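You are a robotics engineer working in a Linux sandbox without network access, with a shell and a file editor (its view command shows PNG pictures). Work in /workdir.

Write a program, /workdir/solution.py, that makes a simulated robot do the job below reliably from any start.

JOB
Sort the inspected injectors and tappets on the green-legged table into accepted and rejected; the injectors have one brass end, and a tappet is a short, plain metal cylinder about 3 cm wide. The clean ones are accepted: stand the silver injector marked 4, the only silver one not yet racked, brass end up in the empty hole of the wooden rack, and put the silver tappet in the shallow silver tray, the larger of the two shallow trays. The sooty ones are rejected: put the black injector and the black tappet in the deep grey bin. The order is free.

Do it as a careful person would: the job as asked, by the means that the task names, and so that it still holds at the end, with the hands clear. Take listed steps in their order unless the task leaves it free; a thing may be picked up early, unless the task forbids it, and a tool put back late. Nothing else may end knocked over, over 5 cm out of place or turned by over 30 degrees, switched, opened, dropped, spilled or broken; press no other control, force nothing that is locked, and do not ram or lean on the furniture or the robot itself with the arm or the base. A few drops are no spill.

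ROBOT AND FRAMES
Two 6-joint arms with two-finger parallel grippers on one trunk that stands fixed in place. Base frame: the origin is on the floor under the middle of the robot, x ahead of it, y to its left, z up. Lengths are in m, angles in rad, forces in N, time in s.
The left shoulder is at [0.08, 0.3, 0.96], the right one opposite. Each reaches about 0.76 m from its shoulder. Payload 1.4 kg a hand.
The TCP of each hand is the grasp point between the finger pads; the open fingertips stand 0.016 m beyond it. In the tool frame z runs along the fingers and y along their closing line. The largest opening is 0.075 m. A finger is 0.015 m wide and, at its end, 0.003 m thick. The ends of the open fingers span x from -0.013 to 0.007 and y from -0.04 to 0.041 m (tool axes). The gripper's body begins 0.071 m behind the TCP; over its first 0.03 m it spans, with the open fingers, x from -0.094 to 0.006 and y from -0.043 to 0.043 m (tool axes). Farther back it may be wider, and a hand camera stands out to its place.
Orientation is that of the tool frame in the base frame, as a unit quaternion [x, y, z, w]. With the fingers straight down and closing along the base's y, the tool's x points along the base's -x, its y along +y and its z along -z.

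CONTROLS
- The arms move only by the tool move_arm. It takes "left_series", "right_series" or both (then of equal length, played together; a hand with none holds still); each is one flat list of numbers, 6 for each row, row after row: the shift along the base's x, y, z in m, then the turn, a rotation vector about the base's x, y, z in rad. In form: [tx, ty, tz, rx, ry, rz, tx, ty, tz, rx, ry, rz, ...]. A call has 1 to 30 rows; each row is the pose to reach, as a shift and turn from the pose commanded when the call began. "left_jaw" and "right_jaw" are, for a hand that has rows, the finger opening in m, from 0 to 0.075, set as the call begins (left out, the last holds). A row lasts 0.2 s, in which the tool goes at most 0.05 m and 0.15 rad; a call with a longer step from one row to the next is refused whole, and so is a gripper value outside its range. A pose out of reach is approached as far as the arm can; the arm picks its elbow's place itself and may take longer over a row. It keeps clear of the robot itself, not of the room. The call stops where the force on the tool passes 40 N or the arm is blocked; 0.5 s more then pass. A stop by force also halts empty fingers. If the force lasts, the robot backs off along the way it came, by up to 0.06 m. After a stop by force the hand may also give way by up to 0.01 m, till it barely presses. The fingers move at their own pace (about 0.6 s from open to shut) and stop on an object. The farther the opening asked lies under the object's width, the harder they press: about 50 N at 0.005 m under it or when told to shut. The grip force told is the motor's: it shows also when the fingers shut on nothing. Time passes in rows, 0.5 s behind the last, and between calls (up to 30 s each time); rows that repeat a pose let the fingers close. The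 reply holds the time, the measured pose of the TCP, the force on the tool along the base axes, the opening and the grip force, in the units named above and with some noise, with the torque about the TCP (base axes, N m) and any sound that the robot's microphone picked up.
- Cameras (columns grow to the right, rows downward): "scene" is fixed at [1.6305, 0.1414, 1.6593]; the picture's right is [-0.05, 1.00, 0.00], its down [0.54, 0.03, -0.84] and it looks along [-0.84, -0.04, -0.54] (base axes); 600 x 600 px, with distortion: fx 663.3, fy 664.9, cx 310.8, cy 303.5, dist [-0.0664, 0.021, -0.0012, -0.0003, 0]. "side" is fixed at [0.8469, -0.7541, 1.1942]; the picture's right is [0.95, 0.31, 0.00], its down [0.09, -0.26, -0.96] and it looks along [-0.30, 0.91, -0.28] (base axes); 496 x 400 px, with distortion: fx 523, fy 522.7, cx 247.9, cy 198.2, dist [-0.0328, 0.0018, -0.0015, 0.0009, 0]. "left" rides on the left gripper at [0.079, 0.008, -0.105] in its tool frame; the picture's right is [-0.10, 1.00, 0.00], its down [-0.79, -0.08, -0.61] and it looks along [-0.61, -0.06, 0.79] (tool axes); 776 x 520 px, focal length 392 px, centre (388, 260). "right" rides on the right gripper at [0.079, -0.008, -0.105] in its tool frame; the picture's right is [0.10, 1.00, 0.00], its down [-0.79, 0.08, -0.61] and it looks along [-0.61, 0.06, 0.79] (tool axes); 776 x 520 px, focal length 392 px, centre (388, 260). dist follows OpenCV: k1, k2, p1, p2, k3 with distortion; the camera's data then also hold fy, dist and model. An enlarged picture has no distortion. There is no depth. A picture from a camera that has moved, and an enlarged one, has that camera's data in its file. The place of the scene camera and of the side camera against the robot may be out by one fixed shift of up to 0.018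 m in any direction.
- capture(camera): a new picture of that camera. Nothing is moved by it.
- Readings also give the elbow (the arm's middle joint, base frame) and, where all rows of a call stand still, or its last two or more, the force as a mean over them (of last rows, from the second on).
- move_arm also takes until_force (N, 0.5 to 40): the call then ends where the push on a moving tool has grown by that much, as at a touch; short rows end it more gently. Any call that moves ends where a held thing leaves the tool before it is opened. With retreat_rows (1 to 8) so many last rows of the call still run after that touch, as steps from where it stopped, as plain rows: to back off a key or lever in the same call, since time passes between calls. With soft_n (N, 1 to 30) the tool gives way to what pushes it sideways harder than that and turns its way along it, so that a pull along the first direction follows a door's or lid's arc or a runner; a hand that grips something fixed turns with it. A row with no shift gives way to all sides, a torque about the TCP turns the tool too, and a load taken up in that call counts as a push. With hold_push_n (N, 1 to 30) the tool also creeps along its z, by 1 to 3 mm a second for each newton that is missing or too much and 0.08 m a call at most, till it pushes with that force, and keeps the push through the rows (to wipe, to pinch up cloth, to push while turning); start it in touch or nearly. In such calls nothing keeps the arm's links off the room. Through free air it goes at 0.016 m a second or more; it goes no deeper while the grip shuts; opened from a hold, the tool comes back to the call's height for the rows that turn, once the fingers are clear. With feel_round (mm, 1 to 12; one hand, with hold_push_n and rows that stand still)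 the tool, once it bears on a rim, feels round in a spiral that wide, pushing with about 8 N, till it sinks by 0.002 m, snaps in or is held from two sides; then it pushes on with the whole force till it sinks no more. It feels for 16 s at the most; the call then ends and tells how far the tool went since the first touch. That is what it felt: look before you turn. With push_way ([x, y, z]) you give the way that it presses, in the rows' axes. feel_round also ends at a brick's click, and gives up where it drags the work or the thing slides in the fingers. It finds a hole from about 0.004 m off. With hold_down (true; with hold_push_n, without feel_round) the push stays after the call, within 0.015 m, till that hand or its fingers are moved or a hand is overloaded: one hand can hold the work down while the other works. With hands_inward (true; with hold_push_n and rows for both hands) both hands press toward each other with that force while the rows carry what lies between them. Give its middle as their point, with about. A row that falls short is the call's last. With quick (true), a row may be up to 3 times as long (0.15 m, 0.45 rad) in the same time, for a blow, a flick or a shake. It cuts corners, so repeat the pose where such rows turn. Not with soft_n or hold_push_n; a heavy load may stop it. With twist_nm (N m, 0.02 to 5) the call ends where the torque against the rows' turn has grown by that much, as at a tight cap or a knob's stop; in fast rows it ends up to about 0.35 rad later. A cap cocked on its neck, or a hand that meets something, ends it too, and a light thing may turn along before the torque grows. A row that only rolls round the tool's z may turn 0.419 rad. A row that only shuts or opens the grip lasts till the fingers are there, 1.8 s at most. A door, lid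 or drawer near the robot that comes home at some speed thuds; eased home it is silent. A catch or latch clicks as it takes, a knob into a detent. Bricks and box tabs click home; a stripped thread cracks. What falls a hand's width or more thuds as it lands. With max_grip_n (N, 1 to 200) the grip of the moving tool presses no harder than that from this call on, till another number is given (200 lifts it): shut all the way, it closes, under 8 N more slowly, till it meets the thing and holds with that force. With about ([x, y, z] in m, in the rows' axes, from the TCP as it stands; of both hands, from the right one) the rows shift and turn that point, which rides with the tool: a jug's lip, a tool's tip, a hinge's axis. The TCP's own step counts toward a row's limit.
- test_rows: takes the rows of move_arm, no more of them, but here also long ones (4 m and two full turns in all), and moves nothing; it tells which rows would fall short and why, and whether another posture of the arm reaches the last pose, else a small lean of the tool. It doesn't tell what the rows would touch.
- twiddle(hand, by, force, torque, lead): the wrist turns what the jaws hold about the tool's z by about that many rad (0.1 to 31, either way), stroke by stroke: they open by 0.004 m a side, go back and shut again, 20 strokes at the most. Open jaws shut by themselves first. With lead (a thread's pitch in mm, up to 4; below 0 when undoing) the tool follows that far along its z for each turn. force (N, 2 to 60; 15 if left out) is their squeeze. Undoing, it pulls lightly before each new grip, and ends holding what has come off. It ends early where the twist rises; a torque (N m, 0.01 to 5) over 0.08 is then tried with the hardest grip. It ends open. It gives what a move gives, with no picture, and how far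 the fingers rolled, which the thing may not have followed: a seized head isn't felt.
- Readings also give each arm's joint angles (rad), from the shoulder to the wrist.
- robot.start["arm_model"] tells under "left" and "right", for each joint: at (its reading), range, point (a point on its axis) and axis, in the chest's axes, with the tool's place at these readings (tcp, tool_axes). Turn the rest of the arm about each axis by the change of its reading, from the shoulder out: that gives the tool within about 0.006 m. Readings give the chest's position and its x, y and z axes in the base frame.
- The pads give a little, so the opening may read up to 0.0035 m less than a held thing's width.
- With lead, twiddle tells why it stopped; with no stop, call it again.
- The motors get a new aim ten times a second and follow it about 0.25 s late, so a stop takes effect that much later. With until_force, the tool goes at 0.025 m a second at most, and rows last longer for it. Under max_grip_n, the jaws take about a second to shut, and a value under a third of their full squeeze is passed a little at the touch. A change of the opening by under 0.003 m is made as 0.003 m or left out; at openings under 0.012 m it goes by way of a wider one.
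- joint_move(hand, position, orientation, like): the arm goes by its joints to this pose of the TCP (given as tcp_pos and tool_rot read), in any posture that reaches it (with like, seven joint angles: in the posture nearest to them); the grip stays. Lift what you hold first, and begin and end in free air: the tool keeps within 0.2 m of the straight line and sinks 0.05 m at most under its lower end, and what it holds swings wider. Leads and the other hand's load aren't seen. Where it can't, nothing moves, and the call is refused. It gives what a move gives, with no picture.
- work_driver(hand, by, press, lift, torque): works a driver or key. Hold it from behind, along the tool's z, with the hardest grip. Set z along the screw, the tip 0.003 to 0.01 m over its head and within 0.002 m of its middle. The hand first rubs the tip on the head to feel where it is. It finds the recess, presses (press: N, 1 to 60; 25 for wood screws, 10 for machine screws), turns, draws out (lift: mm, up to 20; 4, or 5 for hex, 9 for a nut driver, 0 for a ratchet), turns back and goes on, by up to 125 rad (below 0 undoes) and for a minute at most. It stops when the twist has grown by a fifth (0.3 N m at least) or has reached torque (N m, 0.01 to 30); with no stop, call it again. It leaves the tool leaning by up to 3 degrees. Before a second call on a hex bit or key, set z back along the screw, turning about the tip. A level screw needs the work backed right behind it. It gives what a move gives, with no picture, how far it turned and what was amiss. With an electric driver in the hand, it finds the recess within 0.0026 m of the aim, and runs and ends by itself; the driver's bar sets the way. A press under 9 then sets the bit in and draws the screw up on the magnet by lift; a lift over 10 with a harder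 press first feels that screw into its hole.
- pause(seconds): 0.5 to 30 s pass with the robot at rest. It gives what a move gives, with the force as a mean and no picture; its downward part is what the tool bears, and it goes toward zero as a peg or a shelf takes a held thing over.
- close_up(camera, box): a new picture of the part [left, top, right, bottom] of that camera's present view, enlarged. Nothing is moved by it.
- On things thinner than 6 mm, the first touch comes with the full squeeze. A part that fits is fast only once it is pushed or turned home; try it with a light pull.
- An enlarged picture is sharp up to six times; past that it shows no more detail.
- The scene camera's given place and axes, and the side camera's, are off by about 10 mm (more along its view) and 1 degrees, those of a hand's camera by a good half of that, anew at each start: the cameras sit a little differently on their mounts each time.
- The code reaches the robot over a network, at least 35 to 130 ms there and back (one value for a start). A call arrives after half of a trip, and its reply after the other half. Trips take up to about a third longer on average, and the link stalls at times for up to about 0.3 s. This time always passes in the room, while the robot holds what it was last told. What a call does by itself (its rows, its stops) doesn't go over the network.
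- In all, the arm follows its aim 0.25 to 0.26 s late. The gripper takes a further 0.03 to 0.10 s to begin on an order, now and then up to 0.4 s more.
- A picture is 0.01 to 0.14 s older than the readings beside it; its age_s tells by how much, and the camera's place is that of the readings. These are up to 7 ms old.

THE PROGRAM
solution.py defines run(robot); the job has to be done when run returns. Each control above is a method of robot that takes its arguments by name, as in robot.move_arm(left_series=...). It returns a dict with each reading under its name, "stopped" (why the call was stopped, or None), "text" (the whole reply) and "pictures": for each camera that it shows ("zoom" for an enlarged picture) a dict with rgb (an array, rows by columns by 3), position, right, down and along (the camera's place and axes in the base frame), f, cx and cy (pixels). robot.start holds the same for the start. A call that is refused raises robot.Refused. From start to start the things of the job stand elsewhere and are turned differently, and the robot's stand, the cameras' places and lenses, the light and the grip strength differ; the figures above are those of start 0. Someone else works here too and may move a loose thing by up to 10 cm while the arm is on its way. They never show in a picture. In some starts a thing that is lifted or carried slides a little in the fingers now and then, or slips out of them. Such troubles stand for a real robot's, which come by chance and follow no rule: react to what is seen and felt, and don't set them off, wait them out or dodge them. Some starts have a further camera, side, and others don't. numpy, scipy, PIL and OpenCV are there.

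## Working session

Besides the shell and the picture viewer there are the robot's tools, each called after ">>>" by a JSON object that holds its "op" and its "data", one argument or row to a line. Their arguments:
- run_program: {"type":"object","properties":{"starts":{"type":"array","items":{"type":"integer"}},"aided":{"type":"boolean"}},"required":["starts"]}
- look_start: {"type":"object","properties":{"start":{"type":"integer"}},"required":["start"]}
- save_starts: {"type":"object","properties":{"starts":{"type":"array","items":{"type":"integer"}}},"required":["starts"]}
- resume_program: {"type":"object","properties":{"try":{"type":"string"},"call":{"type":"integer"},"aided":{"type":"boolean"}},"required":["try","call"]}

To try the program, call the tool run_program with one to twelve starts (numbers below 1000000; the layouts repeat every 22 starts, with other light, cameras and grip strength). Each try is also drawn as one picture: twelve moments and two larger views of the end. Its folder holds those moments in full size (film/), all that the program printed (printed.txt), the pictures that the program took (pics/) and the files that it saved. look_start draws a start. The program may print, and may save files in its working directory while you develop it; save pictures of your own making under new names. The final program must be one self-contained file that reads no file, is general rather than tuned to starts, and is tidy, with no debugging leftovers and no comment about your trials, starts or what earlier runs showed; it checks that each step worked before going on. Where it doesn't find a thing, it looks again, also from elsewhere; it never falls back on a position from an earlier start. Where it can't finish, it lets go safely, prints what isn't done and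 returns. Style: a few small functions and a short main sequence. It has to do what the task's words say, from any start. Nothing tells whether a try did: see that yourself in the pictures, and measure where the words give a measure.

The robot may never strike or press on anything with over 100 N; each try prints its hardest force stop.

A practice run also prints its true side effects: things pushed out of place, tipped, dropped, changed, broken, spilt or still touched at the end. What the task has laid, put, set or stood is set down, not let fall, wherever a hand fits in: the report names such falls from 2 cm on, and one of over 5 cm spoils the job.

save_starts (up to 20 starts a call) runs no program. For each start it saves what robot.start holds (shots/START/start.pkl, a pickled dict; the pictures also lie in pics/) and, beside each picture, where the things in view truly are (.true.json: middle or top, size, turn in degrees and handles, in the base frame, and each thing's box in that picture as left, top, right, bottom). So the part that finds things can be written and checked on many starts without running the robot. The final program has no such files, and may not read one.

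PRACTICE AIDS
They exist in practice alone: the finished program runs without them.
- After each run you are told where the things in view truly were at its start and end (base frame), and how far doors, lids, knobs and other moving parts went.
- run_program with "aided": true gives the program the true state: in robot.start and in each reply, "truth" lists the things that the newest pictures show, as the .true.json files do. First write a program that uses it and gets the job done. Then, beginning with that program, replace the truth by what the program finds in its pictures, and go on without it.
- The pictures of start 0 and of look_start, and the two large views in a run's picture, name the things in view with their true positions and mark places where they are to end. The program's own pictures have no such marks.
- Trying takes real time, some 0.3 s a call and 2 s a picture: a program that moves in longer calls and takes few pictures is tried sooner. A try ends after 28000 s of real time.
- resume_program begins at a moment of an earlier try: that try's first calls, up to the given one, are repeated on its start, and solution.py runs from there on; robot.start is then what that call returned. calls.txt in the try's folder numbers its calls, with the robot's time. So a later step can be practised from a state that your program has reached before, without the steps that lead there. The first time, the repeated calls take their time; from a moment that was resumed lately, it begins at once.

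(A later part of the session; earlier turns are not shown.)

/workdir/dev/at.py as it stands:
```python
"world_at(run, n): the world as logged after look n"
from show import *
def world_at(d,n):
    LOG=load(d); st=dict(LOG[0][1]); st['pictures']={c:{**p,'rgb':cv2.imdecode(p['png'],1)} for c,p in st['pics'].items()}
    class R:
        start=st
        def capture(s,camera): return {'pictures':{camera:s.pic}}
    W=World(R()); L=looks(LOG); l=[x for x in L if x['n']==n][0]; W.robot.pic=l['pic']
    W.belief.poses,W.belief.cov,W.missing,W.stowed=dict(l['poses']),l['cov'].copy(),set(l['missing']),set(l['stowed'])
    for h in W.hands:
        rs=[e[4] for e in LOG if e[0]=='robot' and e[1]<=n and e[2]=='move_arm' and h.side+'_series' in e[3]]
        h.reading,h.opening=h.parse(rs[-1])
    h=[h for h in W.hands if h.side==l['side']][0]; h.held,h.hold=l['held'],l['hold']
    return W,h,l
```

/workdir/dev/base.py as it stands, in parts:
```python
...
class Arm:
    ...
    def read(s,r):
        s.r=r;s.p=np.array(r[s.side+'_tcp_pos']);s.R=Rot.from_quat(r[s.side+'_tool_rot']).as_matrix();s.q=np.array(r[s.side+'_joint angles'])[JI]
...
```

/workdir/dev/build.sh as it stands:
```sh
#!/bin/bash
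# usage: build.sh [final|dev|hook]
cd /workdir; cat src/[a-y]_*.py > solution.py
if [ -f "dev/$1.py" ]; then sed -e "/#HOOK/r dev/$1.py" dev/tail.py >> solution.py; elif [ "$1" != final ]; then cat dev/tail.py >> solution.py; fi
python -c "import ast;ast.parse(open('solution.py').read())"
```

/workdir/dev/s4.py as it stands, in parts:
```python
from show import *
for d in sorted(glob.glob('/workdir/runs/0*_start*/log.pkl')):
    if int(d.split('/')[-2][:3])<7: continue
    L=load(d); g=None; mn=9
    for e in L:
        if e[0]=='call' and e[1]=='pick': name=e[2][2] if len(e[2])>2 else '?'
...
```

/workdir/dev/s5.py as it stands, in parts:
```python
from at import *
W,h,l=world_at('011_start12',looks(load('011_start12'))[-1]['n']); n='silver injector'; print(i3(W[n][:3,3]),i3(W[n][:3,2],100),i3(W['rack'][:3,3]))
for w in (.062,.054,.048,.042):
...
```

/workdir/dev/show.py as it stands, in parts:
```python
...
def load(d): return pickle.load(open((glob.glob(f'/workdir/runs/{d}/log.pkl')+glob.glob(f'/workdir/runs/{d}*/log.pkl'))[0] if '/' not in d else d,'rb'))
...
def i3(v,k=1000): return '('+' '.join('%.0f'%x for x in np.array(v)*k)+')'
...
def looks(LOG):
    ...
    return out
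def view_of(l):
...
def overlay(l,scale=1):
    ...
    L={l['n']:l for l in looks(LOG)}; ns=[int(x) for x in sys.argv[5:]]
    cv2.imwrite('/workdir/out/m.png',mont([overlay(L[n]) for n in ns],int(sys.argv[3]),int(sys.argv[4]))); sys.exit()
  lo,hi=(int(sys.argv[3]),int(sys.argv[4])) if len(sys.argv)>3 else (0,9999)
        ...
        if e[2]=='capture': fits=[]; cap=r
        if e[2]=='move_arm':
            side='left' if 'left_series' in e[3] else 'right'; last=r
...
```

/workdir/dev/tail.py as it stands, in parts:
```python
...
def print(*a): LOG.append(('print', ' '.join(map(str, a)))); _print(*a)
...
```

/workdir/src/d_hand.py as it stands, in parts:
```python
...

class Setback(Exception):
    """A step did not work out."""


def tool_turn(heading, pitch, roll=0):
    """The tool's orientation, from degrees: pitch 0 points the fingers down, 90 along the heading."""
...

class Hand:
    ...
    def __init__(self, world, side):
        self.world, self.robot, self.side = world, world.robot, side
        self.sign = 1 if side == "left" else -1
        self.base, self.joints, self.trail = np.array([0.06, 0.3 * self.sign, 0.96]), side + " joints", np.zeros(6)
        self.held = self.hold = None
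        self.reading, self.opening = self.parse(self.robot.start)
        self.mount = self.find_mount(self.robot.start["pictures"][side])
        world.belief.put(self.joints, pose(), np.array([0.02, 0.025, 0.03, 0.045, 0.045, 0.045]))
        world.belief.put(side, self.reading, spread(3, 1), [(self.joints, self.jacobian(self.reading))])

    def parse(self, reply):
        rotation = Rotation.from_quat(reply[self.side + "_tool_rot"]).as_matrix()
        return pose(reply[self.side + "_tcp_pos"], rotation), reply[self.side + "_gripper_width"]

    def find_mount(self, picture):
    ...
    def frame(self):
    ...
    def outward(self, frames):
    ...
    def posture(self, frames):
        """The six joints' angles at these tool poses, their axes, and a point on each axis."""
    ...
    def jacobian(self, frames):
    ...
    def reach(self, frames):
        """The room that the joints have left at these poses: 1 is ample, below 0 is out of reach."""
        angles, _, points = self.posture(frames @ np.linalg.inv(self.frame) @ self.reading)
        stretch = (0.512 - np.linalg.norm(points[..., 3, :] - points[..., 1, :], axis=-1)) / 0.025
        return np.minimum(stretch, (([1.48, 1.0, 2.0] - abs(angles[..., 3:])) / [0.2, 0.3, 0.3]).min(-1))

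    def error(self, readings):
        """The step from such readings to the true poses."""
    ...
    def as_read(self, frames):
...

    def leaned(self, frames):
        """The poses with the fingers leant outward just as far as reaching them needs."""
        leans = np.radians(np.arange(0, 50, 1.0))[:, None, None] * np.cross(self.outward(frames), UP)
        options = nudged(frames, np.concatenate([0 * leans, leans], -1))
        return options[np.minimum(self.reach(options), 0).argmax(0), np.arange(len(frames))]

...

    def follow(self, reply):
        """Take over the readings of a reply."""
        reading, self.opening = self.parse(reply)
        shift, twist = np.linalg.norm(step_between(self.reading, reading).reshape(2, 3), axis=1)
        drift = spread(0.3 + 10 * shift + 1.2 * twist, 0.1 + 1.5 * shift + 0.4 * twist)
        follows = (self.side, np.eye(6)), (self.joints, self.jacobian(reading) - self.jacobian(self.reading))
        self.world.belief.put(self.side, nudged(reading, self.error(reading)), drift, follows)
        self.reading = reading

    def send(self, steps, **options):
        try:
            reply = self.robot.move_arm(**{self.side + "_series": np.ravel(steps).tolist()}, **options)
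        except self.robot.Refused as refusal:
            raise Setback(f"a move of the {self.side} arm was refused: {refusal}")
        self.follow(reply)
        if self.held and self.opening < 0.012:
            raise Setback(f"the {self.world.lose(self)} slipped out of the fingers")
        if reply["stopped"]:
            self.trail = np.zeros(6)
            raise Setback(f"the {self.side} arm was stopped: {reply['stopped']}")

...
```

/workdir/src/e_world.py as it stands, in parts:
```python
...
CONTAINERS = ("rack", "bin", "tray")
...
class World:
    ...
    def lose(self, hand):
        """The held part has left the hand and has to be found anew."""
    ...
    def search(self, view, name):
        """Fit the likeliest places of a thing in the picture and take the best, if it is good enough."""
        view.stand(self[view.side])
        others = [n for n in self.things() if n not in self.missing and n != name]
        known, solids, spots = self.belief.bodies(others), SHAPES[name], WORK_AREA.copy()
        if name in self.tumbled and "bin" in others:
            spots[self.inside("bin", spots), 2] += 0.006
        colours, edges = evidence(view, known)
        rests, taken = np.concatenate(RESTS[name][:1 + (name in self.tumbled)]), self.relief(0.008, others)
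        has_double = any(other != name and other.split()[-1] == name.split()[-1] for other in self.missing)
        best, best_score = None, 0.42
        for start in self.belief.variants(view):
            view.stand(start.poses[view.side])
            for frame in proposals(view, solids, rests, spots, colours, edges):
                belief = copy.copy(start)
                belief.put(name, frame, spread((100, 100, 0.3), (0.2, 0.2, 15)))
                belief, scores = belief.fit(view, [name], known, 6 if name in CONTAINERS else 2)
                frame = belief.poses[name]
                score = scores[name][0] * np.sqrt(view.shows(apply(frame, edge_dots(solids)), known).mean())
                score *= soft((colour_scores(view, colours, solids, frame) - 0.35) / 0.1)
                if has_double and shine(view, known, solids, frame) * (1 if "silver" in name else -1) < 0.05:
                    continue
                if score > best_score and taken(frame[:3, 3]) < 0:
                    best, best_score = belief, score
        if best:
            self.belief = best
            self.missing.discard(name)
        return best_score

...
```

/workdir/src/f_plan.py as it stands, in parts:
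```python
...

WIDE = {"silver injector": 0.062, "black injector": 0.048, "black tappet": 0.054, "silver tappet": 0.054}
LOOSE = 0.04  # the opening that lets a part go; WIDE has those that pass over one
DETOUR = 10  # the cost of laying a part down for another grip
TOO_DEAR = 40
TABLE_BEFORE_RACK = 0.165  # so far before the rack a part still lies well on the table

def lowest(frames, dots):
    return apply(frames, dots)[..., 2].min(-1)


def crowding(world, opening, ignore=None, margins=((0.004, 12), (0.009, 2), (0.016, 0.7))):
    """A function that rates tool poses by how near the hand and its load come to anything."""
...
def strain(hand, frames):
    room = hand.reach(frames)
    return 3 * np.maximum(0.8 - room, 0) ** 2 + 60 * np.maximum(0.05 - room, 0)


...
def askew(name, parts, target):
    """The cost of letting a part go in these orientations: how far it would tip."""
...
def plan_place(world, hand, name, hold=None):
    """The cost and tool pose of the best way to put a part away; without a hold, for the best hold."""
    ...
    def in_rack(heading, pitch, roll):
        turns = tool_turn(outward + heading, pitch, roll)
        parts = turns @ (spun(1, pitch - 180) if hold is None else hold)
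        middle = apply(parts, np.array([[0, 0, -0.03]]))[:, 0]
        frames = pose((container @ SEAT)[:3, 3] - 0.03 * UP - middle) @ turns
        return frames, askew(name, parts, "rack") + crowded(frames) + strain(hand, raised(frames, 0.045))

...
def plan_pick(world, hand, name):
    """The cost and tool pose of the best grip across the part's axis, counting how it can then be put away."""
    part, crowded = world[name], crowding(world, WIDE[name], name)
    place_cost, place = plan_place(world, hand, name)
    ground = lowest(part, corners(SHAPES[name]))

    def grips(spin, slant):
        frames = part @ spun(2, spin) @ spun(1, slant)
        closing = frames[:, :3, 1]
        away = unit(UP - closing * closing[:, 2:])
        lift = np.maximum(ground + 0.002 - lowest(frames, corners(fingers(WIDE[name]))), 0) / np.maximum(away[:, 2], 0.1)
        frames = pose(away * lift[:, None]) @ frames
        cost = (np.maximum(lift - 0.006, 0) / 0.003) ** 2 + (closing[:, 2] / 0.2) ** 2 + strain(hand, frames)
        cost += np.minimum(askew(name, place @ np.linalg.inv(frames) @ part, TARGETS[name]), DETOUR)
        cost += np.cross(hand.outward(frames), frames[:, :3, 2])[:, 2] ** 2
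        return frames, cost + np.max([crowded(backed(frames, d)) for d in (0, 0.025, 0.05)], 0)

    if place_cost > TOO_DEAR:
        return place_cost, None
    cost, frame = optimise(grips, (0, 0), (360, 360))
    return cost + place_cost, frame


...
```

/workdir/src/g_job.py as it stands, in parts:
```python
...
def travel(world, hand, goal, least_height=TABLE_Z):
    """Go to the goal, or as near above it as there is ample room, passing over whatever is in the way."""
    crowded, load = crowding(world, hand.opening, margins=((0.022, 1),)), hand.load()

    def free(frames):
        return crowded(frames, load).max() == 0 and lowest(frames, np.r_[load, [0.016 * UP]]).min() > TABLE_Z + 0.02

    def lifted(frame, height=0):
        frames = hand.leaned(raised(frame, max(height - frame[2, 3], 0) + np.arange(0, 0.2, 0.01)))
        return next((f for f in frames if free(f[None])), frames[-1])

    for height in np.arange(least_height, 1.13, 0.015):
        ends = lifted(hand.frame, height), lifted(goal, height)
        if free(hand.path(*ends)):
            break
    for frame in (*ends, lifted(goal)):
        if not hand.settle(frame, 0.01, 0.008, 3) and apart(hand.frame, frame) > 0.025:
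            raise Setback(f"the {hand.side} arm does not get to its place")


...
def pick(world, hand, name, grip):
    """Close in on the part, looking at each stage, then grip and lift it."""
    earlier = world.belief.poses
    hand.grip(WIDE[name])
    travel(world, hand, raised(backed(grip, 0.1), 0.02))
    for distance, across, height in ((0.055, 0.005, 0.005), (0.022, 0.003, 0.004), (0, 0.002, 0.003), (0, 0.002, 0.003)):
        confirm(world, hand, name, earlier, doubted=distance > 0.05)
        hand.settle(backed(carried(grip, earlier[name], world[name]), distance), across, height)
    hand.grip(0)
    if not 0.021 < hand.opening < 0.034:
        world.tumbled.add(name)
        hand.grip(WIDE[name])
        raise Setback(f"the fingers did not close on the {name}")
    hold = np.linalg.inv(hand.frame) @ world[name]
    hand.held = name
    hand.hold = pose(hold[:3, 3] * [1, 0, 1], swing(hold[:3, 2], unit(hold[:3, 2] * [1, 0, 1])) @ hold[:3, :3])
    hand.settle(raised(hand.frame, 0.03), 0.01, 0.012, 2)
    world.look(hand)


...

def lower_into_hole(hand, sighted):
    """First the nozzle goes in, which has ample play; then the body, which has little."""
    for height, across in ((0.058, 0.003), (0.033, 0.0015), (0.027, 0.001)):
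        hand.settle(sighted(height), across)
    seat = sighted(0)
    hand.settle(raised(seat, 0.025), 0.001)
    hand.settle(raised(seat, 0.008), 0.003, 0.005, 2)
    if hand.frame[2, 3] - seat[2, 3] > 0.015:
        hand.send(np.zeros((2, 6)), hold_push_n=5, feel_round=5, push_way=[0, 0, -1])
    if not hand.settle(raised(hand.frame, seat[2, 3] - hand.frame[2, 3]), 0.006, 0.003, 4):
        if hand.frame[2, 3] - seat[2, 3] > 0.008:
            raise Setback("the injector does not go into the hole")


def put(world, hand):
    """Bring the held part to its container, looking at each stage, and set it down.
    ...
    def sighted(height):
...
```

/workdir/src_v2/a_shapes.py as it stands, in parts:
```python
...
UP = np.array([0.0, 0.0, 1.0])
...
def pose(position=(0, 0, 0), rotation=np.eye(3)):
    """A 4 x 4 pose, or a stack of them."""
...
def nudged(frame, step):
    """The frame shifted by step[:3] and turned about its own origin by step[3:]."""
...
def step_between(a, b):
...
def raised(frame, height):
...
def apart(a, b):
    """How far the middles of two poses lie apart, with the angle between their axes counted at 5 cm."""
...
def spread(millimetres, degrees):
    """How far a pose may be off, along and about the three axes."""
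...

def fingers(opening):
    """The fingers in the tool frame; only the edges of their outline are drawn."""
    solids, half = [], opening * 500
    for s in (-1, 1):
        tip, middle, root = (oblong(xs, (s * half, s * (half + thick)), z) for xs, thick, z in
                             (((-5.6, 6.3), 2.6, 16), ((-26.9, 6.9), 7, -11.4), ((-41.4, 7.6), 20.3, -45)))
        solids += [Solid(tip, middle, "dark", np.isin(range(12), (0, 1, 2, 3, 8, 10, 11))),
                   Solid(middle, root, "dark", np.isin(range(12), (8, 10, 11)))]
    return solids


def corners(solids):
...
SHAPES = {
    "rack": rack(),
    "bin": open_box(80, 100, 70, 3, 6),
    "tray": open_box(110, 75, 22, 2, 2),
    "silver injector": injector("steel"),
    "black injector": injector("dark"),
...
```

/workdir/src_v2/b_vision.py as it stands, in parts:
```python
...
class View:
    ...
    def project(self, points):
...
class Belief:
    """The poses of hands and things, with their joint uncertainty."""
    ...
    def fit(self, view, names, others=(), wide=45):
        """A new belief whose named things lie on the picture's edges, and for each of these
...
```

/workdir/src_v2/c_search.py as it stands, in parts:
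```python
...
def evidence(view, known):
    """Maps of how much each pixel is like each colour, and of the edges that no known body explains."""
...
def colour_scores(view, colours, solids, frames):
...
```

```bash
cd /workdir/dev; cat > s6.py <<'EOF'
from show import *
np.set_printoptions(precision=2)
for run in sys.argv[1:]:
    R=[]
    for d in sorted(glob.glob(f'/workdir/runs/{run}_start*/log.pkl')):
        if '011_start13' in d: continue
        L=load(d); prev={}
        for e in L:
            if e[0]=='robot' and e[2]=='move_arm': s='left' if 'left_series' in e[3] else 'right'; elbow=e[4][s+'_joint angles'][3]; held=e[4][s+'_finger_force']>20
            if e[0]=='look': prev[e[1]]=e[2]['poses'][e[1]]
            if e[0]=='go':
                if e[1] in prev: R.append([*step_between(prev[e[1]],e[2])[:3]*1000,*step_between(e[2],e[3])[:3]*1000,elbow,held])
                prev[e[1]]=e[3]
    R=np.array(R); size=np.linalg.norm(R[:,:3],axis=1)
    for nm,k in (('small',size<20),('mid',(size>=20)&(size<70)),('long',size>=70)):
        for en,ek in (('elbow<.6',R[:,6]<.6),('>.6',R[:,6]>=.6)):
            for h in (0,1):
                r=R[k&ek&(R[:,7]==h)]
                if len(r)>5: print(run,nm,en,'held' if h else 'free',len(r),'xy %.1f z %.1f'%(np.sqrt((r[:,3:5]**2).sum(1).mean()),np.sqrt((r[:,5]**2).mean())),'mean z %.1f'%r[:,5].mean(),'gain %.2f'%(1+(r[:,5]*r[:,2]).sum()/(r[:,2]**2).sum()))
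EOF
python s6.py 010 011
```

```text
010 small elbow<.6 free 14 xy 1.4 z 7.1 mean z -2.8 gain 1.00
010 small elbow<.6 held 44 xy 2.4 z 9.2 mean z -4.7 gain 0.68
010 small >.6 free 93 xy 2.0 z 3.1 mean z 0.2 gain 0.95
010 small >.6 held 134 xy 2.1 z 5.6 mean z -0.6 gain 0.76
010 mid elbow<.6 free 19 xy 4.3 z 11.8 mean z 1.8 gain 1.08
010 mid elbow<.6 held 17 xy 2.4 z 10.3 mean z -5.4 gain 1.19
010 mid >.6 free 160 xy 2.9 z 7.8 mean z -0.0 gain 1.01
010 mid >.6 held 97 xy 2.9 z 8.6 mean z -4.2 gain 0.98
010 long elbow<.6 held 25 xy 3.5 z 6.1 mean z -2.9 gain 0.95
010 long >.6 free 183 xy 2.3 z 4.4 mean z 1.8 gain 1.02
010 long >.6 held 19 xy 2.8 z 4.3 mean z -1.1 gain 0.99
011 small elbow<.6 free 7 xy 1.6 z 5.8 mean z 1.8 gain 1.08
011 small elbow<.6 held 17 xy 1.8 z 6.8 mean z -2.3 gain 0.60
011 small >.6 free 49 xy 1.7 z 3.9 mean z 0.8 gain 0.95
011 small >.6 held 66 xy 1.5 z 5.2 mean z -0.0 gain 0.89
011 mid elbow<.6 free 14 xy 3.3 z 7.6 mean z 4.0 gain 1.08
011 mid elbow<.6 held 11 xy 2.0 z 6.2 mean z -1.1 gain 1.05
011 mid >.6 free 122 xy 2.9 z 6.2 mean z 0.6 gain 1.03
011 mid >.6 held 59 xy 3.3 z 8.1 mean z -4.5 gain 0.91
011 long elbow<.6 free 7 xy 2.4 z 4.3 mean z -0.7 gain 0.99
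011 long elbow<.6 held 16 xy 6.8 z 5.7 mean z -4.2 gain 0.93
011 long >.6 free 84 xy 1.8 z 2.4 mean z 0.5 gain 1.01
011 long >.6 held 13 xy 7.7 z 5.7 mean z -2.9 gain 0.98
```

```bash
cd /workdir/dev; cat > s7.py <<'EOF'
from at import *
ims=[]
for run in ('011_start15','011_start11'):
    n='silver injector'; L=looks(load(run)); l=[b for a,b in zip(L,L[1:]) if n in a['missing'] and n not in b['missing'] and b['n']>25]
    for l in l[:2]:
        v=view_of(l); F=l['poses'][n]; print(run,l['n'],i3(F[:3,3]),i3(F[:3,2],100)); u=v.project(F[:3,3]).astype(int)
        b=Belief(SHAPES); b.put(l['side'],l['poses'][l['side']],spread(0,0)); b.put(n,F,spread(.1,.1)); print(b.fit(v,[n])[1],colour_scores(v,evidence(v,[(SHAPES['rack'],l['poses']['rack'])])[0],SHAPES[n],F))
        im=cv2.copyMakeBorder(overlay(l,3),300,300,300,300,0); ims.append(im[u[1]*3+100:u[1]*3+500,u[0]*3+100:u[0]*3+500])
cv2.imwrite('/workdir/out/m.png',np.hstack(ims))
EOF
python s7.py
```

```text
011_start15 37 (792 221 864) (-8 -99 8)
{'silver injector': (np.float64(0.5074837904710036), np.int64(65))} 0.7148001
011_start15 132 (794 283 864) (-7 99 8)
{'silver injector': (np.float64(0.453659919000441), np.int64(124))} 0.6167255
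011_start11 46 (803 315 864) (-16 -98 8)
{'silver injector': (np.float64(0.42060256958007813), np.int64(75))} 0.7691198
011_start11 113 (804 312 864) (-7 -99 8)
{'silver injector': (np.float64(0.4217780219184028), np.int64(45))} 0.5067619
```

View /workdir/out/m.png

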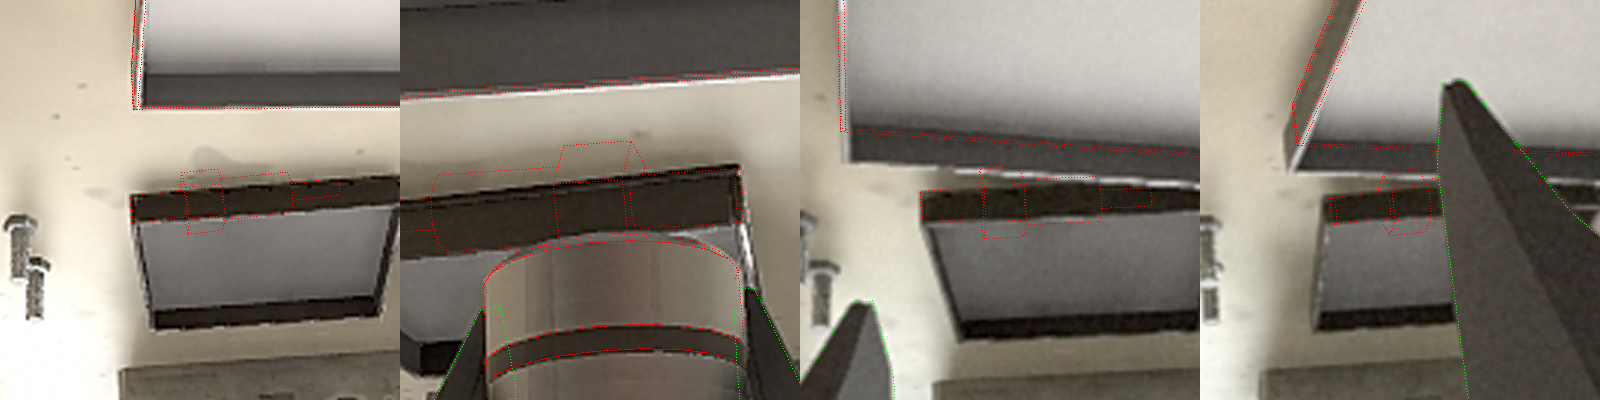

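```bash
cd /workdir && cat > dev/sub.py <<'EOF'
def sub(f,a,b):
    s=open('/workdir/src/'+f).read(); assert s.count(a)==1,(f,a,s.count(a)); open('/workdir/src/'+f,'w').write(s.replace(a,b))
def swap(f,start,end,new):
    s=open('/workdir/src/'+f).read(); i=s.index(start); j=s.index(end,i) if end else len(s); open('/workdir/src/'+f,'w').write(s[:i]+new+s[j:])
EOF
cd dev && python - <<'EOF'
from sub import *
sub('d_hand.py','''class Setback''','''STRAIGHT_ELBOW = 0.235  # the elbow joint's reading with the arm stretched


class Setback''')
sub('d_hand.py','''self.posture(frames @ np.linalg.inv(self.frame) @ self.reading)
        stretch = (0.512 -''','''self.posture(nudged(frames, -self.error(frames)))
        stretch = (0.507 -''')
swap('d_hand.py','    def leaned','    def follow','''    def leaned(self, frames, room=0.5):
        """The poses with the fingers leant outward just as far as it takes to leave the joints that room."""
        leans = np.radians(np.arange(0, 50, 1.0))[:, None, None] * np.cross(self.outward(frames), UP)
        options = nudged(frames, np.concatenate([0 * leans, leans], -1))
        return options[np.minimum(self.reach(options), room).argmax(0), np.arange(len(frames))]

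    def path(self, start, goal):
        """Rows from one pose to another that start and end gently and keep the wrist from winding up."""
        neutral = tool_turn(0, 35)
        ends = step_between(neutral, np.array([start, goal]))
        room = np.linspace(*np.clip(self.reach(np.array([start, goal])) - 0.1, -0.15, 0.5), 30)
        steps = step_between(neutral, self.leaned(nudged(neutral, np.linspace(*ends, 30)), room))
        steps[0] = ends[0]
        way = np.r_[0, np.cumsum(np.linalg.norm(np.diff(steps, axis=0) * [1, 1, 1, 0.3, 0.3, 0.3], axis=1) + 1e-9)]
        when = 0.5 - 0.5 * np.cos(np.linspace(0, np.pi, int(way[-1] / 0.015 + 3.7))[1:])
        return nudged(neutral, np.stack([np.interp(when * way[-1], way, s) for s in steps.T], 1))

''')
swap('d_hand.py','    def send',None,'''    def order(self, control, **arguments):
        """Work one of the robot's controls and check what came of it."""
        try:
            reply = control(**arguments)
        except self.robot.Refused as refusal:
            raise Setback(f"a move of the {self.side} arm was refused: {refusal}")
        self.follow(reply)
        if self.held and self.opening < 0.012:
            raise Setback(f"the {self.world.lose(self)} slipped out of the fingers")
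        if reply["stopped"]:
            self.trail = np.zeros(6)
            raise Setback(f"the {self.side} arm was stopped: {reply['stopped']}")

    def send(self, steps, **options):
        self.order(self.robot.move_arm, **{self.side + "_series": np.ravel(steps).tolist()}, **options)

    def bend_elbow(self):
        """Rows cannot bring back an elbow that has gone beyond straight; a move by the joints can."""
        self.trail, position = np.zeros(6), self.reading[:3, 3] + 0.012 * (UP - 1.5 * self.outward(self.reading))
        self.order(self.robot.joint_move, hand=self.side, position=position.tolist(),
                   orientation=Rotation.from_matrix(self.reading[:3, :3]).as_quat().tolist(),
                   like=list(self.robot.start[self.side + "_joint angles"]))

    def go(self, goal):
        """Move there. Friction makes each joint trail its command, so where it turns back, the command leaps."""
        if self.elbow < STRAIGHT_ELBOW:
            self.bend_elbow()
        rows = np.r_[[self.reading], self.as_read(self.path(self.frame, goal))]
        play = np.array([3, 25 * np.linalg.norm(goal[:3, 3] - self.base), 7.5, 5, 4.5, 5]) / 1000
        angles, trails = self.posture(rows)[0], [self.trail]
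        for change in np.diff(angles, axis=0):
            trails.append(np.clip(trails[-1] + 4 * change, -play, play))
        rows = nudged(rows, (self.jacobian(rows) @ np.array(trails)[..., None])[..., 0])
        for k in range(1, len(rows), 30):
            self.send(step_between(rows[k - 1], rows[k:k + 30]))
        self.trail = np.clip(trails[-1] + 0.4 * (angles[-1] - self.posture(self.reading)[0]), -play, play)

    def settle(self, goal, across, height=0.003, tries=5):
        """Go there, and make up for what the soft joints fall short. Three times that far off is a setback."""
        for attempt in range(tries + 1):
            miss = step_between(self.frame, goal)
            off = max(np.hypot(*miss[:2]) / across, abs(miss[2]) / height, np.linalg.norm(miss[3:]) / (0.02 + 3 * across))
            if off < 1 or attempt == tries:
                break
            self.go(goal)
        if off > 3.3:
            raise Setback(f"the {self.side} arm does not get to its place")

    def grip(self, opening):
        self.send(np.zeros((5, 6)), **{self.side + "_jaw": float(opening)})
''')
sub('d_hand.py','self.reading, self.opening = self.parse(self.robot.start)','self.reading, self.opening, self.elbow = self.parse(self.robot.start)')
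sub('d_hand.py','reading, self.opening = self.parse(reply)','reading, self.opening, self.elbow = self.parse(reply)')
sub('d_hand.py','''        rotation = Rotation.from_quat(reply[self.side + "_tool_rot"]).as_matrix()
        return pose(reply[self.side + "_tcp_pos"], rotation), reply[self.side + "_gripper_width"]
''','''        reading = pose(reply[self.side + "_tcp_pos"], Rotation.from_quat(reply[self.side + "_tool_rot"]).as_matrix())
        return reading, reply[self.side + "_gripper_width"], reply[self.side + "_joint angles"][3]
''')
sub('e_world.py','''                if score > best_score and taken(frame[:3, 3]) < 0:''','''                in_reach = name in CONTAINERS or frame[0, 3] < self["rack"][0, 3] + 0.075
                if score > best_score and in_reach and taken(frame[:3, 3]) < 0:''')
sub('f_plan.py','''WIDE = {"silver injector": 0.062, "black injector": 0.048, "black tappet": 0.054, "silver tappet": 0.054}
LOOSE = 0.04  # the opening that lets a part go; WIDE has those that pass over one
''','''LOOSE = 0.04  # the opening that lets a part go
''')
sub('f_plan.py','TOO_DEAR = 40','TOO_DEAR = 70')
sub('f_plan.py','''def lowest(''','''def wide(name, part):
    """The opening that passes over a part; a standing injector, which topples easily, gets the most room."""
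    return 0.054 if "tappet" in name else 0.062 if part[2, 2] > 0.7 else 0.048


def lowest(''')
sub('f_plan.py','''    part, crowded = world[name], crowding(world, WIDE[name], name)
    place_cost, place = plan_place(world, hand, name)
    ground = lowest(part, corners(SHAPES[name]))
''','''    part, opening = world[name], wide(name, world[name])
    crowded, ground = crowding(world, opening, name), lowest(part, corners(SHAPES[name]))
    place_cost, place = plan_place(world, hand, name)
''')
sub('f_plan.py','fingers(WIDE[name])','fingers(opening)')
sub('f_plan.py','3 * np.maximum(0.8 - room, 0) ** 2 + 60 * np.maximum(0.05 - room, 0)','4 * np.maximum(0.7 - room, 0) ** 2 + 60 * np.maximum(-room, 0)')
sub('f_plan.py','''        return frames, askew(name, parts, "rack") + crowded(frames) + strain(hand, raised(frames, 0.045))''','''        cost = askew(name, parts, "rack") + crowded(frames) + strain(hand, raised(frames, 0.045))
        return frames, cost + 6 * (turns[:, :3, 1] @ container[:3, 1]) ** 2''')
sub('g_job.py','''        if not hand.settle(frame, 0.01, 0.008, 3) and apart(hand.frame, frame) > 0.025:
            raise Setback(f"the {hand.side} arm does not get to its place")
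''','''        hand.settle(frame, 0.01, 0.008, 3)
''')
sub('g_job.py','''    earlier = world.belief.poses
    hand.grip(WIDE[name])''','''    earlier, opening = world.belief.poses, wide(name, world[name])
    hand.grip(opening)''')
sub('g_job.py','        hand.grip(WIDE[name])\n','        hand.grip(opening)\n')
swap('g_job.py','def lower_into_hole','def put','''def lower_into_hole(hand, sighted):
    """First the nozzle goes in, which has ample play; then the body, which has little and may sit on the rim."""
    for height, across in ((0.058, 0.003), (0.033, 0.0015), (0.027, 0.001)):
        hand.settle(sighted(height), across, 0.004)
    seat = sighted(0)
    hand.settle(raised(seat, 0.025), 0.001, 0.004)
    hand.settle(raised(seat, 0.008), 0.003, 0.006, 2)
    if hand.frame[2, 3] - seat[2, 3] > 0.015:
        hand.send(np.zeros((2, 6)), hold_push_n=5, feel_round=5, push_way=[0, 0, -1])
    hand.settle(raised(hand.frame, seat[2, 3] - hand.frame[2, 3]), 0.004, 0.003, 4)


''')
EOF
sed -i 's/h.reading,h.opening=h.parse/h.reading,h.opening,_=h.parse/' at.py
cd ..; grep -n "reach\b\|leaned" src/*.py | cut -c1-140; sed -i 's/c<25/c<40/' dev/p1.py; python dev/p1.py 19 6 11 17 > out/a.txt & python dev/p1.py 0 3 12 18 > out/b.txt; wait; cat out/a.txt out/b.txt
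```

```text
src/b_vision.py:65:    def nearest_edges(self, pixels, normals, reach):
src/b_vision.py:67:        steps = np.arange(-reach - 1, reach + 1.01, 0.5)
src/b_vision.py:75:        pick = np.arange(len(pixels)), (clear * np.exp(-(steps / reach) ** 2)).argmax(1)
src/b_vision.py:154:        for reach in (None, 6, 4, 3, 2, 2):
src/b_vision.py:160:            if reach is None:
src/b_vision.py:164:                miss, clear = view.nearest_edges(view.project(points), normals, reach)
src/b_vision.py:166:                for width in reach / np.arange(1, 5):
src/b_vision.py:167:                    weighted = slope.T * (clear / (1 + ((miss - slope @ gone) / width) ** 2)) ** 2 / (2 + reach)
src/d_hand.py:73:    def reach(self, frames):
src/d_hand.py:74:        """The room that the joints have left at these poses: 1 is ample, below 0 is out of reach."""
src/d_hand.py:90:    def leaned(self, frames, room=0.5):
src/d_hand.py:94:        return options[np.minimum(self.reach(options), room).argmax(0), np.arange(len(frames))]
src/d_hand.py:100:        room = np.linspace(*np.clip(self.reach(np.array([start, goal])) - 0.1, -0.15, 0.5), 30)
src/d_hand.py:101:        steps = step_between(neutral, self.leaned(nudged(neutral, np.linspace(*ends, 30)), room))
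src/e_world.py:110:                in_reach = name in CONTAINERS or frame[0, 3] < self["rack"][0, 3] + 0.075
src/e_world.py:111:                if score > best_score and in_reach and taken(frame[:3, 3]) < 0:
src/f_plan.py:35:    room = hand.reach(frames)
src/f_plan.py:115:    """A tool pose that lays the held part crosswise on a free spot near the shoulder, where many grips reach it."""
src/g_job.py:23:        frames = hand.leaned(raised(frame, max(height - frame[2, 3], 0) + np.arange(0, 0.2, 0.01)))
19 |siR 8.1 6.8 (14,72,0) |biR 11.5 12.5 (9,47,-2)(0,60,0)f23 |btR 13.9 14.6 (-5,47,0)(-2,62,0)f23 |stL 2.6 2.3 (2,47,0) 3s
 6 |siR 8.6 7.3 (5,72,0) |siL 7.1 6.0 (-30,69,0) |biR 4.4 4.6 (-5,47,0)(12,56,5)f13 |btR 6.4 5.4 (-5,46,0)(7,56,4)f14 |stL 0.0 0.0 (-6,46,0) 4s
11 |siR 8.4 7.3 (33,72,0) |siL 7.1 6.0 (-31,69,0) |biR 5.0 5.6 (87,47,-8)(8,53,6)f13 |btR 7.7 7.2 (3,46,0)(23,55,7)f18 |stL 0.0 0.0 (-11,46,0) 4s
17 |siR 5.6 5.5 (8,63,0) |siL 37.8 34.6 (-40,72,0) |biR 9.6 2.0 (67,52,-22)(7,53,0)f6 |btR 2.5 2.2 (-10,47,0)(5,51,2)f8 |stL 0.0 0.0 (-26,37,0) 4s
 0 |siR 7.3 5.6 (26,72,0) |siL 11.4 7.4 (-37,74,0) |biR 3.0 4.3 (60,46,0)(12,54,3)f13 |btR 3.8 3.0 (46,46,0)(14,53,6)f6 |stL 0.6 0.0 (47,46,0) 4s
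 3 |siR 2.3 2.2 (25,69,0) |siL 6.5 4.4 (-30,72,0) |biR 1.3 1.7 (53,44,0)(23,47,24)f6 |btR 1.1 1.1 (-5,44,0)(-5,44,3)f4 |stL 0.0 0.0 (-1,47,0) 4s
12 |siR 7.3 5.6 (12,72,0) |siL 11.4 7.4 (-27,74,0) |biR 3.8 3.7 (-67,46,10)(7,56,4)f13 |btR 5.6 4.7 (-6,46,0)(7,50,7)f12 |stL 0.0 0.0 (-7,46,0) 4s
18 |siR 5.5 5.5 (20,63,0) |siL 15.1 10.5 (-44,74,0) |biR 6.8 1.9 (21,51,15)(0,52,-2)f4 |btR 2.1 2.1 (-10,46,0)(7,50,3)f5 |stL 0.0 0.1 (-4,46,0) 5s
```

```bash
cd /workdir && cat > dev/jam.py <<'EOF'
_lower = lower_into_hole; _put = put; _done = []
def lower_into_hole(hand, sighted):
    a = abs(hand.robot.start['right_tcp_pos'][0]) * 1e5; bias = pose(0.0035 * np.array([np.cos(a), np.sin(a), 0])); print('TEST bias', (bias[:2, 3] * 1000).round(1))
    _lower(hand, lambda h: bias @ sighted(h))
def put(world, hand):
    if hand.held == 'black injector' and not _done:
        _done.append(1); travel(world, hand, raised(plan_place(world, hand, hand.held, hand.hold)[1], 0.1))
        for k in range(6):
            hand.send(np.outer([1, 2, 3], np.r_[0.02 * hand.outward(hand.frame), 0.005 * (k % 2) * 0, 0, 0][[0, 1, 2, 3, 4, 5]]))
            if hand.elbow < 0.2: break
            hand.send(np.outer([1, 2], np.r_[-0.006 * hand.outward(hand.frame), 0, 0, 0]))
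            if hand.elbow < 0.2: break
        print('TEST elbow', k, hand.elbow)
    _put(world, hand)
EOF
sed -i "s/if e\[2\]=='move_arm':\$/if e[2]=='joint_move' and lo<=n<=hi: print(n,'JOINT_MOVE',r[e[3]['hand']+'_joint angles'],r['stopped'],r['time'])\n        if e[2]=='move_arm':/" dev/show.py; dev/build.sh jam
```

```text
(no output)
```

>>> {"op": "run_program", "data": {
  "starts": [2,5,19,20]
}}

```text
start 2: the program ran to its end; ended at 541 s after 277 calls; force stops 0; side effects: none; picture: runs/012_start2/film.png
truly, at the start (base frame, m): diesel injector middle [0.59, -0.035, 0.902], turned -163.0 degrees; injector rack fourth hole top [0.69, -0.017, 0.855], turned -90.0 degrees; bucket tappet middle [0.583, 0.128, 0.862], turned -11.0 degrees; tappet tray middle [0.66, 0.367, 0.861], turned -151.0 degrees; sooty injector middle [0.544, -0.268, 0.864], turned 8.0 degrees; parts bin middle [0.715, -0.15, 0.885], turned -180.0 degrees; sooty tappet middle [0.597, -0.339, 0.862], turned 86.0 degrees; diesel injector middle [0.69, 0.127, 0.908], turned 180.0 degrees; diesel injector middle [0.69, 0.079, 0.908], turned -180.0 degrees; injector rack middle [0.69, 0.055, 0.875], turned -90.0 degrees; diesel injector middle [0.69, 0.031, 0.908], turned -180.0 degrees
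truly, at the end (base frame, m): diesel injector middle [0.655, -0.006, 0.909], turned 174.0 degrees; injector rack fourth hole top [0.658, -0.004, 0.855], turned -102.0 degrees; bucket tappet middle [0.655, 0.372, 0.865], turned -3.0 degrees; tappet tray middle [0.66, 0.367, 0.861], turned -151.0 degrees; sooty injector middle [0.705, -0.143, 0.867], turned -7.0 degrees; parts bin middle [0.715, -0.15, 0.885], turned 180.0 degrees; sooty tappet middle [0.597, -0.339, 0.862], turned 86.0 degrees; diesel injector middle [0.689, 0.137, 0.908], turned 168.0 degrees; diesel injector middle [0.678, 0.09, 0.908], turned 168.0 degrees; diesel injector middle [0.668, 0.043, 0.908], turned 168.0 degrees; injector rack middle [0.673, 0.066, 0.875], turned -102.0 degrees; m-ten bolt middle [0.83, 0.17, 0.868], turned -90.0 degrees; m-ten bolt middle [0.83, 0.125, 0.868], turned -90.0 degrees
TEST bias [0.5 3.5]
the rack is not where it was
TEST bias [0.5 3.5]
the rack is not where it was
TEST bias [0.5 3.5]
the rack is not where it was
TEST bias [0.5 3.5]
the right arm was stopped: stopped in row 2 (right hand): it sank and bears again, or is held from two sides; the commanded pose is now the measured one
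TEST bias [0.5 3.5]
the right arm does not get to its place
TEST bias [0.5 3.5]
the rack is not where it was
TEST bias [0.5 3.5]
the right arm does not get to its place
TEST bias [0.5 3.5]
the right arm does not get to its place
TEST bias [0.5 3.5]
the right arm does not get to its place
TEST bias [0.5 3.5]
the rack is not where it was
TEST bias [0.5 3.5]
TEST elbow 5 0.665
silver injector: in the rack
black injector: in the bin
NOT DONE: black tappet into the bin (could not be put there)
silver tappet: in the tray

start 5: the program ran to its end; ended at 266 s after 142 calls; force stops 0; side effects: none; picture: runs/012_start5/film.png
truly, at the start (base frame, m): diesel injector middle [0.562, -0.137, 0.902], turned 62.0 degrees; injector rack fourth hole top [0.69, -0.067, 0.855], turned -90.0 degrees; bucket tappet middle [0.58, 0.115, 0.862], turned 15.0 degrees; tappet tray middle [0.681, 0.332, 0.861], turned -65.0 degrees; sooty injector middle [0.524, -0.211, 0.864], turned 174.0 degrees; parts bin middle [0.715, -0.2, 0.885], turned -180.0 degrees; sooty tappet middle [0.627, -0.394, 0.862], turned -108.0 degrees; diesel injector middle [0.69, 0.077, 0.908], turned 180.0 degrees; diesel injector middle [0.69, 0.029, 0.908], turned -180.0 degrees; diesel injector middle [0.69, -0.019, 0.908], turned -180.0 degrees; injector rack middle [0.69, 0.005, 0.875], turned -90.0 degrees
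truly, at the end (base frame, m): diesel injector middle [0.689, -0.067, 0.908], turned 64.0 degrees; injector rack fourth hole top [0.69, -0.067, 0.855], turned -90.0 degrees; bucket tappet middle [0.661, 0.337, 0.865], turned 48.0 degrees; tappet tray middle [0.681, 0.332, 0.861], turned -65.0 degrees; sooty injector middle [0.725, -0.228, 0.867], turned 180.0 degrees; parts bin middle [0.715, -0.2, 0.885], turned 180.0 degrees; sooty tappet middle [0.727, -0.165, 0.865], turned -89.0 degrees; diesel injector middle [0.69, 0.077, 0.908], turned 180.0 degrees; diesel injector middle [0.69, 0.029, 0.908], turned 180.0 degrees; diesel injector middle [0.69, -0.019, 0.908], turned 180.0 degrees; injector rack middle [0.69, 0.005, 0.875], turned -90.0 degrees
TEST bias [-2.8  2.1]
TEST elbow 5 0.663
silver injector: in the rack
black injector: in the bin
black tappet: in the bin
silver tappet: in the tray

start 19: the program ran to its end; ended at 333 s after 172 calls; force stops 0; side effects: none; picture: runs/012_start19/film.png
truly, at the start (base frame, m): diesel injector middle [0.642, -0.096, 0.902], turned 47.0 degrees; injector rack fourth hole top [0.74, -0.067, 0.855], turned -90.0 degrees; bucket tappet middle [0.659, 0.257, 0.862], turned 147.0 degrees; tappet tray middle [0.77, 0.23, 0.861], turned -90.0 degrees; sooty injector middle [0.592, -0.245, 0.864], turned -169.0 degrees; parts bin middle [0.765, -0.2, 0.885], turned -180.0 degrees; sooty tappet middle [0.627, -0.348, 0.862], turned 155.0 degrees; diesel injector middle [0.74, 0.077, 0.908], turned 180.0 degrees; diesel injector middle [0.74, 0.029, 0.908], turned -180.0 degrees; diesel injector middle [0.74, -0.019, 0.908], turned -180.0 degrees
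truly, at the end (base frame, m): diesel injector middle [0.737, -0.069, 0.908], turned 5.0 degrees; injector rack fourth hole top [0.739, -0.067, 0.855], turned -90.0 degrees; bucket tappet middle [0.734, 0.289, 0.865], turned 138.0 degrees; tappet tray middle [0.77, 0.23, 0.861], turned -90.0 degrees; sooty injector middle [0.793, -0.168, 0.867], turned 177.0 degrees; parts bin middle [0.77, -0.199, 0.885], turned 179.0 degrees; sooty tappet middle [0.773, -0.218, 0.865], turned 159.0 degrees; diesel injector middle [0.74, 0.077, 0.908], turned 180.0 degrees; diesel injector middle [0.739, -0.019, 0.908], turned 180.0 degrees; diesel injector middle [0.739, 0.029, 0.908], turned 180.0 degrees; injector rack middle [0.739, 0.005, 0.875], turned -90.0 degrees
the rack is not where it was
TEST bias [2.8 2. ]
the rack is not where it was
TEST bias [2.8 2. ]
the rack is not where it was
TEST bias [2.8 2. ]
TEST elbow 5 0.672
the black tappet has slid in the fingers
silver injector: in the rack
black injector: in the bin
black tappet: in the bin
silver tappet: in the tray

start 20: the program ran to its end; ended at 788 s after 238 calls; force stops 0; side effects: injector on the floor; picture: runs/012_start20/film.png
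truly, at the start (base frame, m): diesel injector middle [0.51, -0.106, 0.902], turned -46.0 degrees; injector rack fourth hole top [0.69, -0.017, 0.855], turned -90.0 degrees; bucket tappet middle [0.626, 0.127, 0.862], turned 83.0 degrees; tappet tray middle [0.695, 0.34, 0.861], turned -84.0 degrees; sooty injector middle [0.58, -0.176, 0.864], turned -106.0 degrees; parts bin middle [0.715, -0.15, 0.885], turned -180.0 degrees; sooty tappet middle [0.566, -0.336, 0.862], turned 62.0 degrees; diesel injector middle [0.69, 0.127, 0.908], turned 180.0 degrees; diesel injector middle [0.69, 0.079, 0.908], turned -180.0 degrees; injector rack middle [0.69, 0.055, 0.875], turned -90.0 degrees; diesel injector middle [0.69, 0.031, 0.908], turned -180.0 degrees
truly, at the end (base frame, m): diesel injector middle [0.557, -0.26, 0.013], turned 121.0 degrees; injector rack fourth hole top [0.69, -0.017, 0.855], turned -90.0 degrees; bucket tappet middle [0.696, 0.345, 0.865], turned 103.0 degrees; tappet tray middle [0.695, 0.34, 0.861], turned -84.0 degrees; sooty injector middle [0.738, -0.181, 0.867], turned 178.0 degrees; parts bin middle [0.715, -0.15, 0.885], turned -180.0 degrees; sooty tappet middle [0.727, -0.12, 0.865], turned 70.0 degrees; diesel injector middle [0.69, 0.127, 0.908], turned 180.0 degrees; diesel injector middle [0.69, 0.079, 0.908], turned -180.0 degrees; diesel injector middle [0.69, 0.031, 0.908], turned -180.0 degrees; injector rack middle [0.69, 0.055, 0.875], turned -90.0 degrees; m-ten bolt middle [0.83, 0.17, 0.868], turned -90.0 degrees; m-ten bolt middle [0.83, 0.125, 0.868], turned -90.0 degrees
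the silver injector slipped out of the fingers
TEST elbow 5 0.667
NOT DONE: silver injector into the rack (not found)
black injector: in the bin
black tappet: in the bin
silver tappet: in the tray
```

```bash
cd /workdir; cd dev; python show.py 012_start20 v 10 30 | cut -c1-170; python s4.py | grep -E "^012|012_" | cut -c1-200; ls ../runs/012_start20/film | head -20; grep -n -i "left the tool" -B1 -A2 ../runs/012_start20/calls.txt | cut -c1-400 | head
```

```text
10 r (399 -211 1090) d(1 -0 0) 1.0 ra54/396 bi56/418 tr68/266 SI67/112 BI49/98 ST51/104 
10    plan_place r SI 5.2 (692 -18 925) 5,70,0
10    plan_pick r SI 5.8 (512 -109 919) 23,70,0
10    plan_place l SI 7.6 (692 -18 925) -6,75,0
10    plan_pick l SI 10.9 (512 -109 919) -44,72,0
10 == pick ['right', 'silver injector']
11   jaw 0.062 -> 0.0619 0.0 
12    go (425 -146 973) 23,70,0 err (-0.3 0.4 -1.2) F (-0 0 4) w61.9
13 r (425 -149 970) d(-1 -3 -2) 0.4 ra46/385 bi48/411 tr58/383 SI49/181 BI40/70 ST37/101 
14    go (462 -130 938) 23,70,0 err (0.0 1.4 1.0) F (-1 -2 2) w61.9
15 r (461 -128 939) d(-1 1 0) 0.2 ra46/391 bi52/270 tr35/407 SI52/212 BI56/203 ST45/111 
16    go (491 -118 926) 23,70,0 err (-1.1 -0.3 -1.6) F (-3 -1 1) w61.9
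17 r (487 -115 924) d(-2 3 -1) 0.7 ra49/416 bi66/216 tr46/389 SI57/253 BI60/256 ST47/120 
18    go (509 -109 919) 23,70,0 err (1.2 -0.2 2.4) F (-4 -1 1) w61.9
19 r (511 -109 921) d(1 -0 -0) 0.1 ra52/395 bi64/263 tr51/371 SI55/302 BI55/249 ST50/129 
20   jaw 0.0 -> 0.0263 50.3 
21    go (511 -109 951) 23,70,0 err (-4.8 -2.8 -12.7) F (0 2 -4) w27.0
22   jaw None -> 0.0 38.5 stopped in row 1 (right hand): the held thing left the tool; the commanded pose is now the measured one
22   !! heard thud, thud, thud
22 PRINT the silver injector slipped out of the fingers
23   jaw 0.04 -> 0.04 0.0 
24    go (510 -110 1030) 23,69,0 err (-2.6 -0.6 -9.3) F (0 0 -2) w40.0
25    go (510 -110 1030) 23,69,0 err (0.4 -1.9 0.4) F (-0 -1 -3) w40.0
26    go (460 -160 1110) 8,35,0 err (0.8 1.2 -0.1) F (-7 -3 -7) w40.0
27 r (462 -157 1111) d(1 2 1) 0.8 ra55/453 bi60/555 tr72/361 BI64/43 ST66/122 MISS SI
28 l (461 163 1111) d(-0 0 0) 0.0 ra54/518 bi48/560 tr56/562 BI39/114 ST44/122 MISS SI
29 r (462 -157 1111) d(0 0 -0) 0.0 ra55/452 bi59/558 tr72/361 BI55/44 ST61/122 MISS SI
30 l (461 163 1111) d(-0 0 0) 0.0 ra54/518 bi48/560 tr56/562 BI44/114 ST46/121 MISS SI
1:15 0.43; 2:19 0.27; 012_start2 73 silver injector calls 50 dt 108.7 (96 15 6) w26 stopped in row 2 (right hand): it sank and bears again, or is held from two side
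2:2 0.28; 012_start20 22 silver injector calls 2 dt 2.5 (-2 -1 27) w0 stopped in row 1 (right hand): the held thing left the tool; the commanded pose 
00_0s.png
01_47s.png
02_72s.png
03_113s.png
04_147s.png
05_193s.png
06_249s.png
07_323s.png
08_416s.png
09_528s.png
10_659s.png
11_788s.png
```

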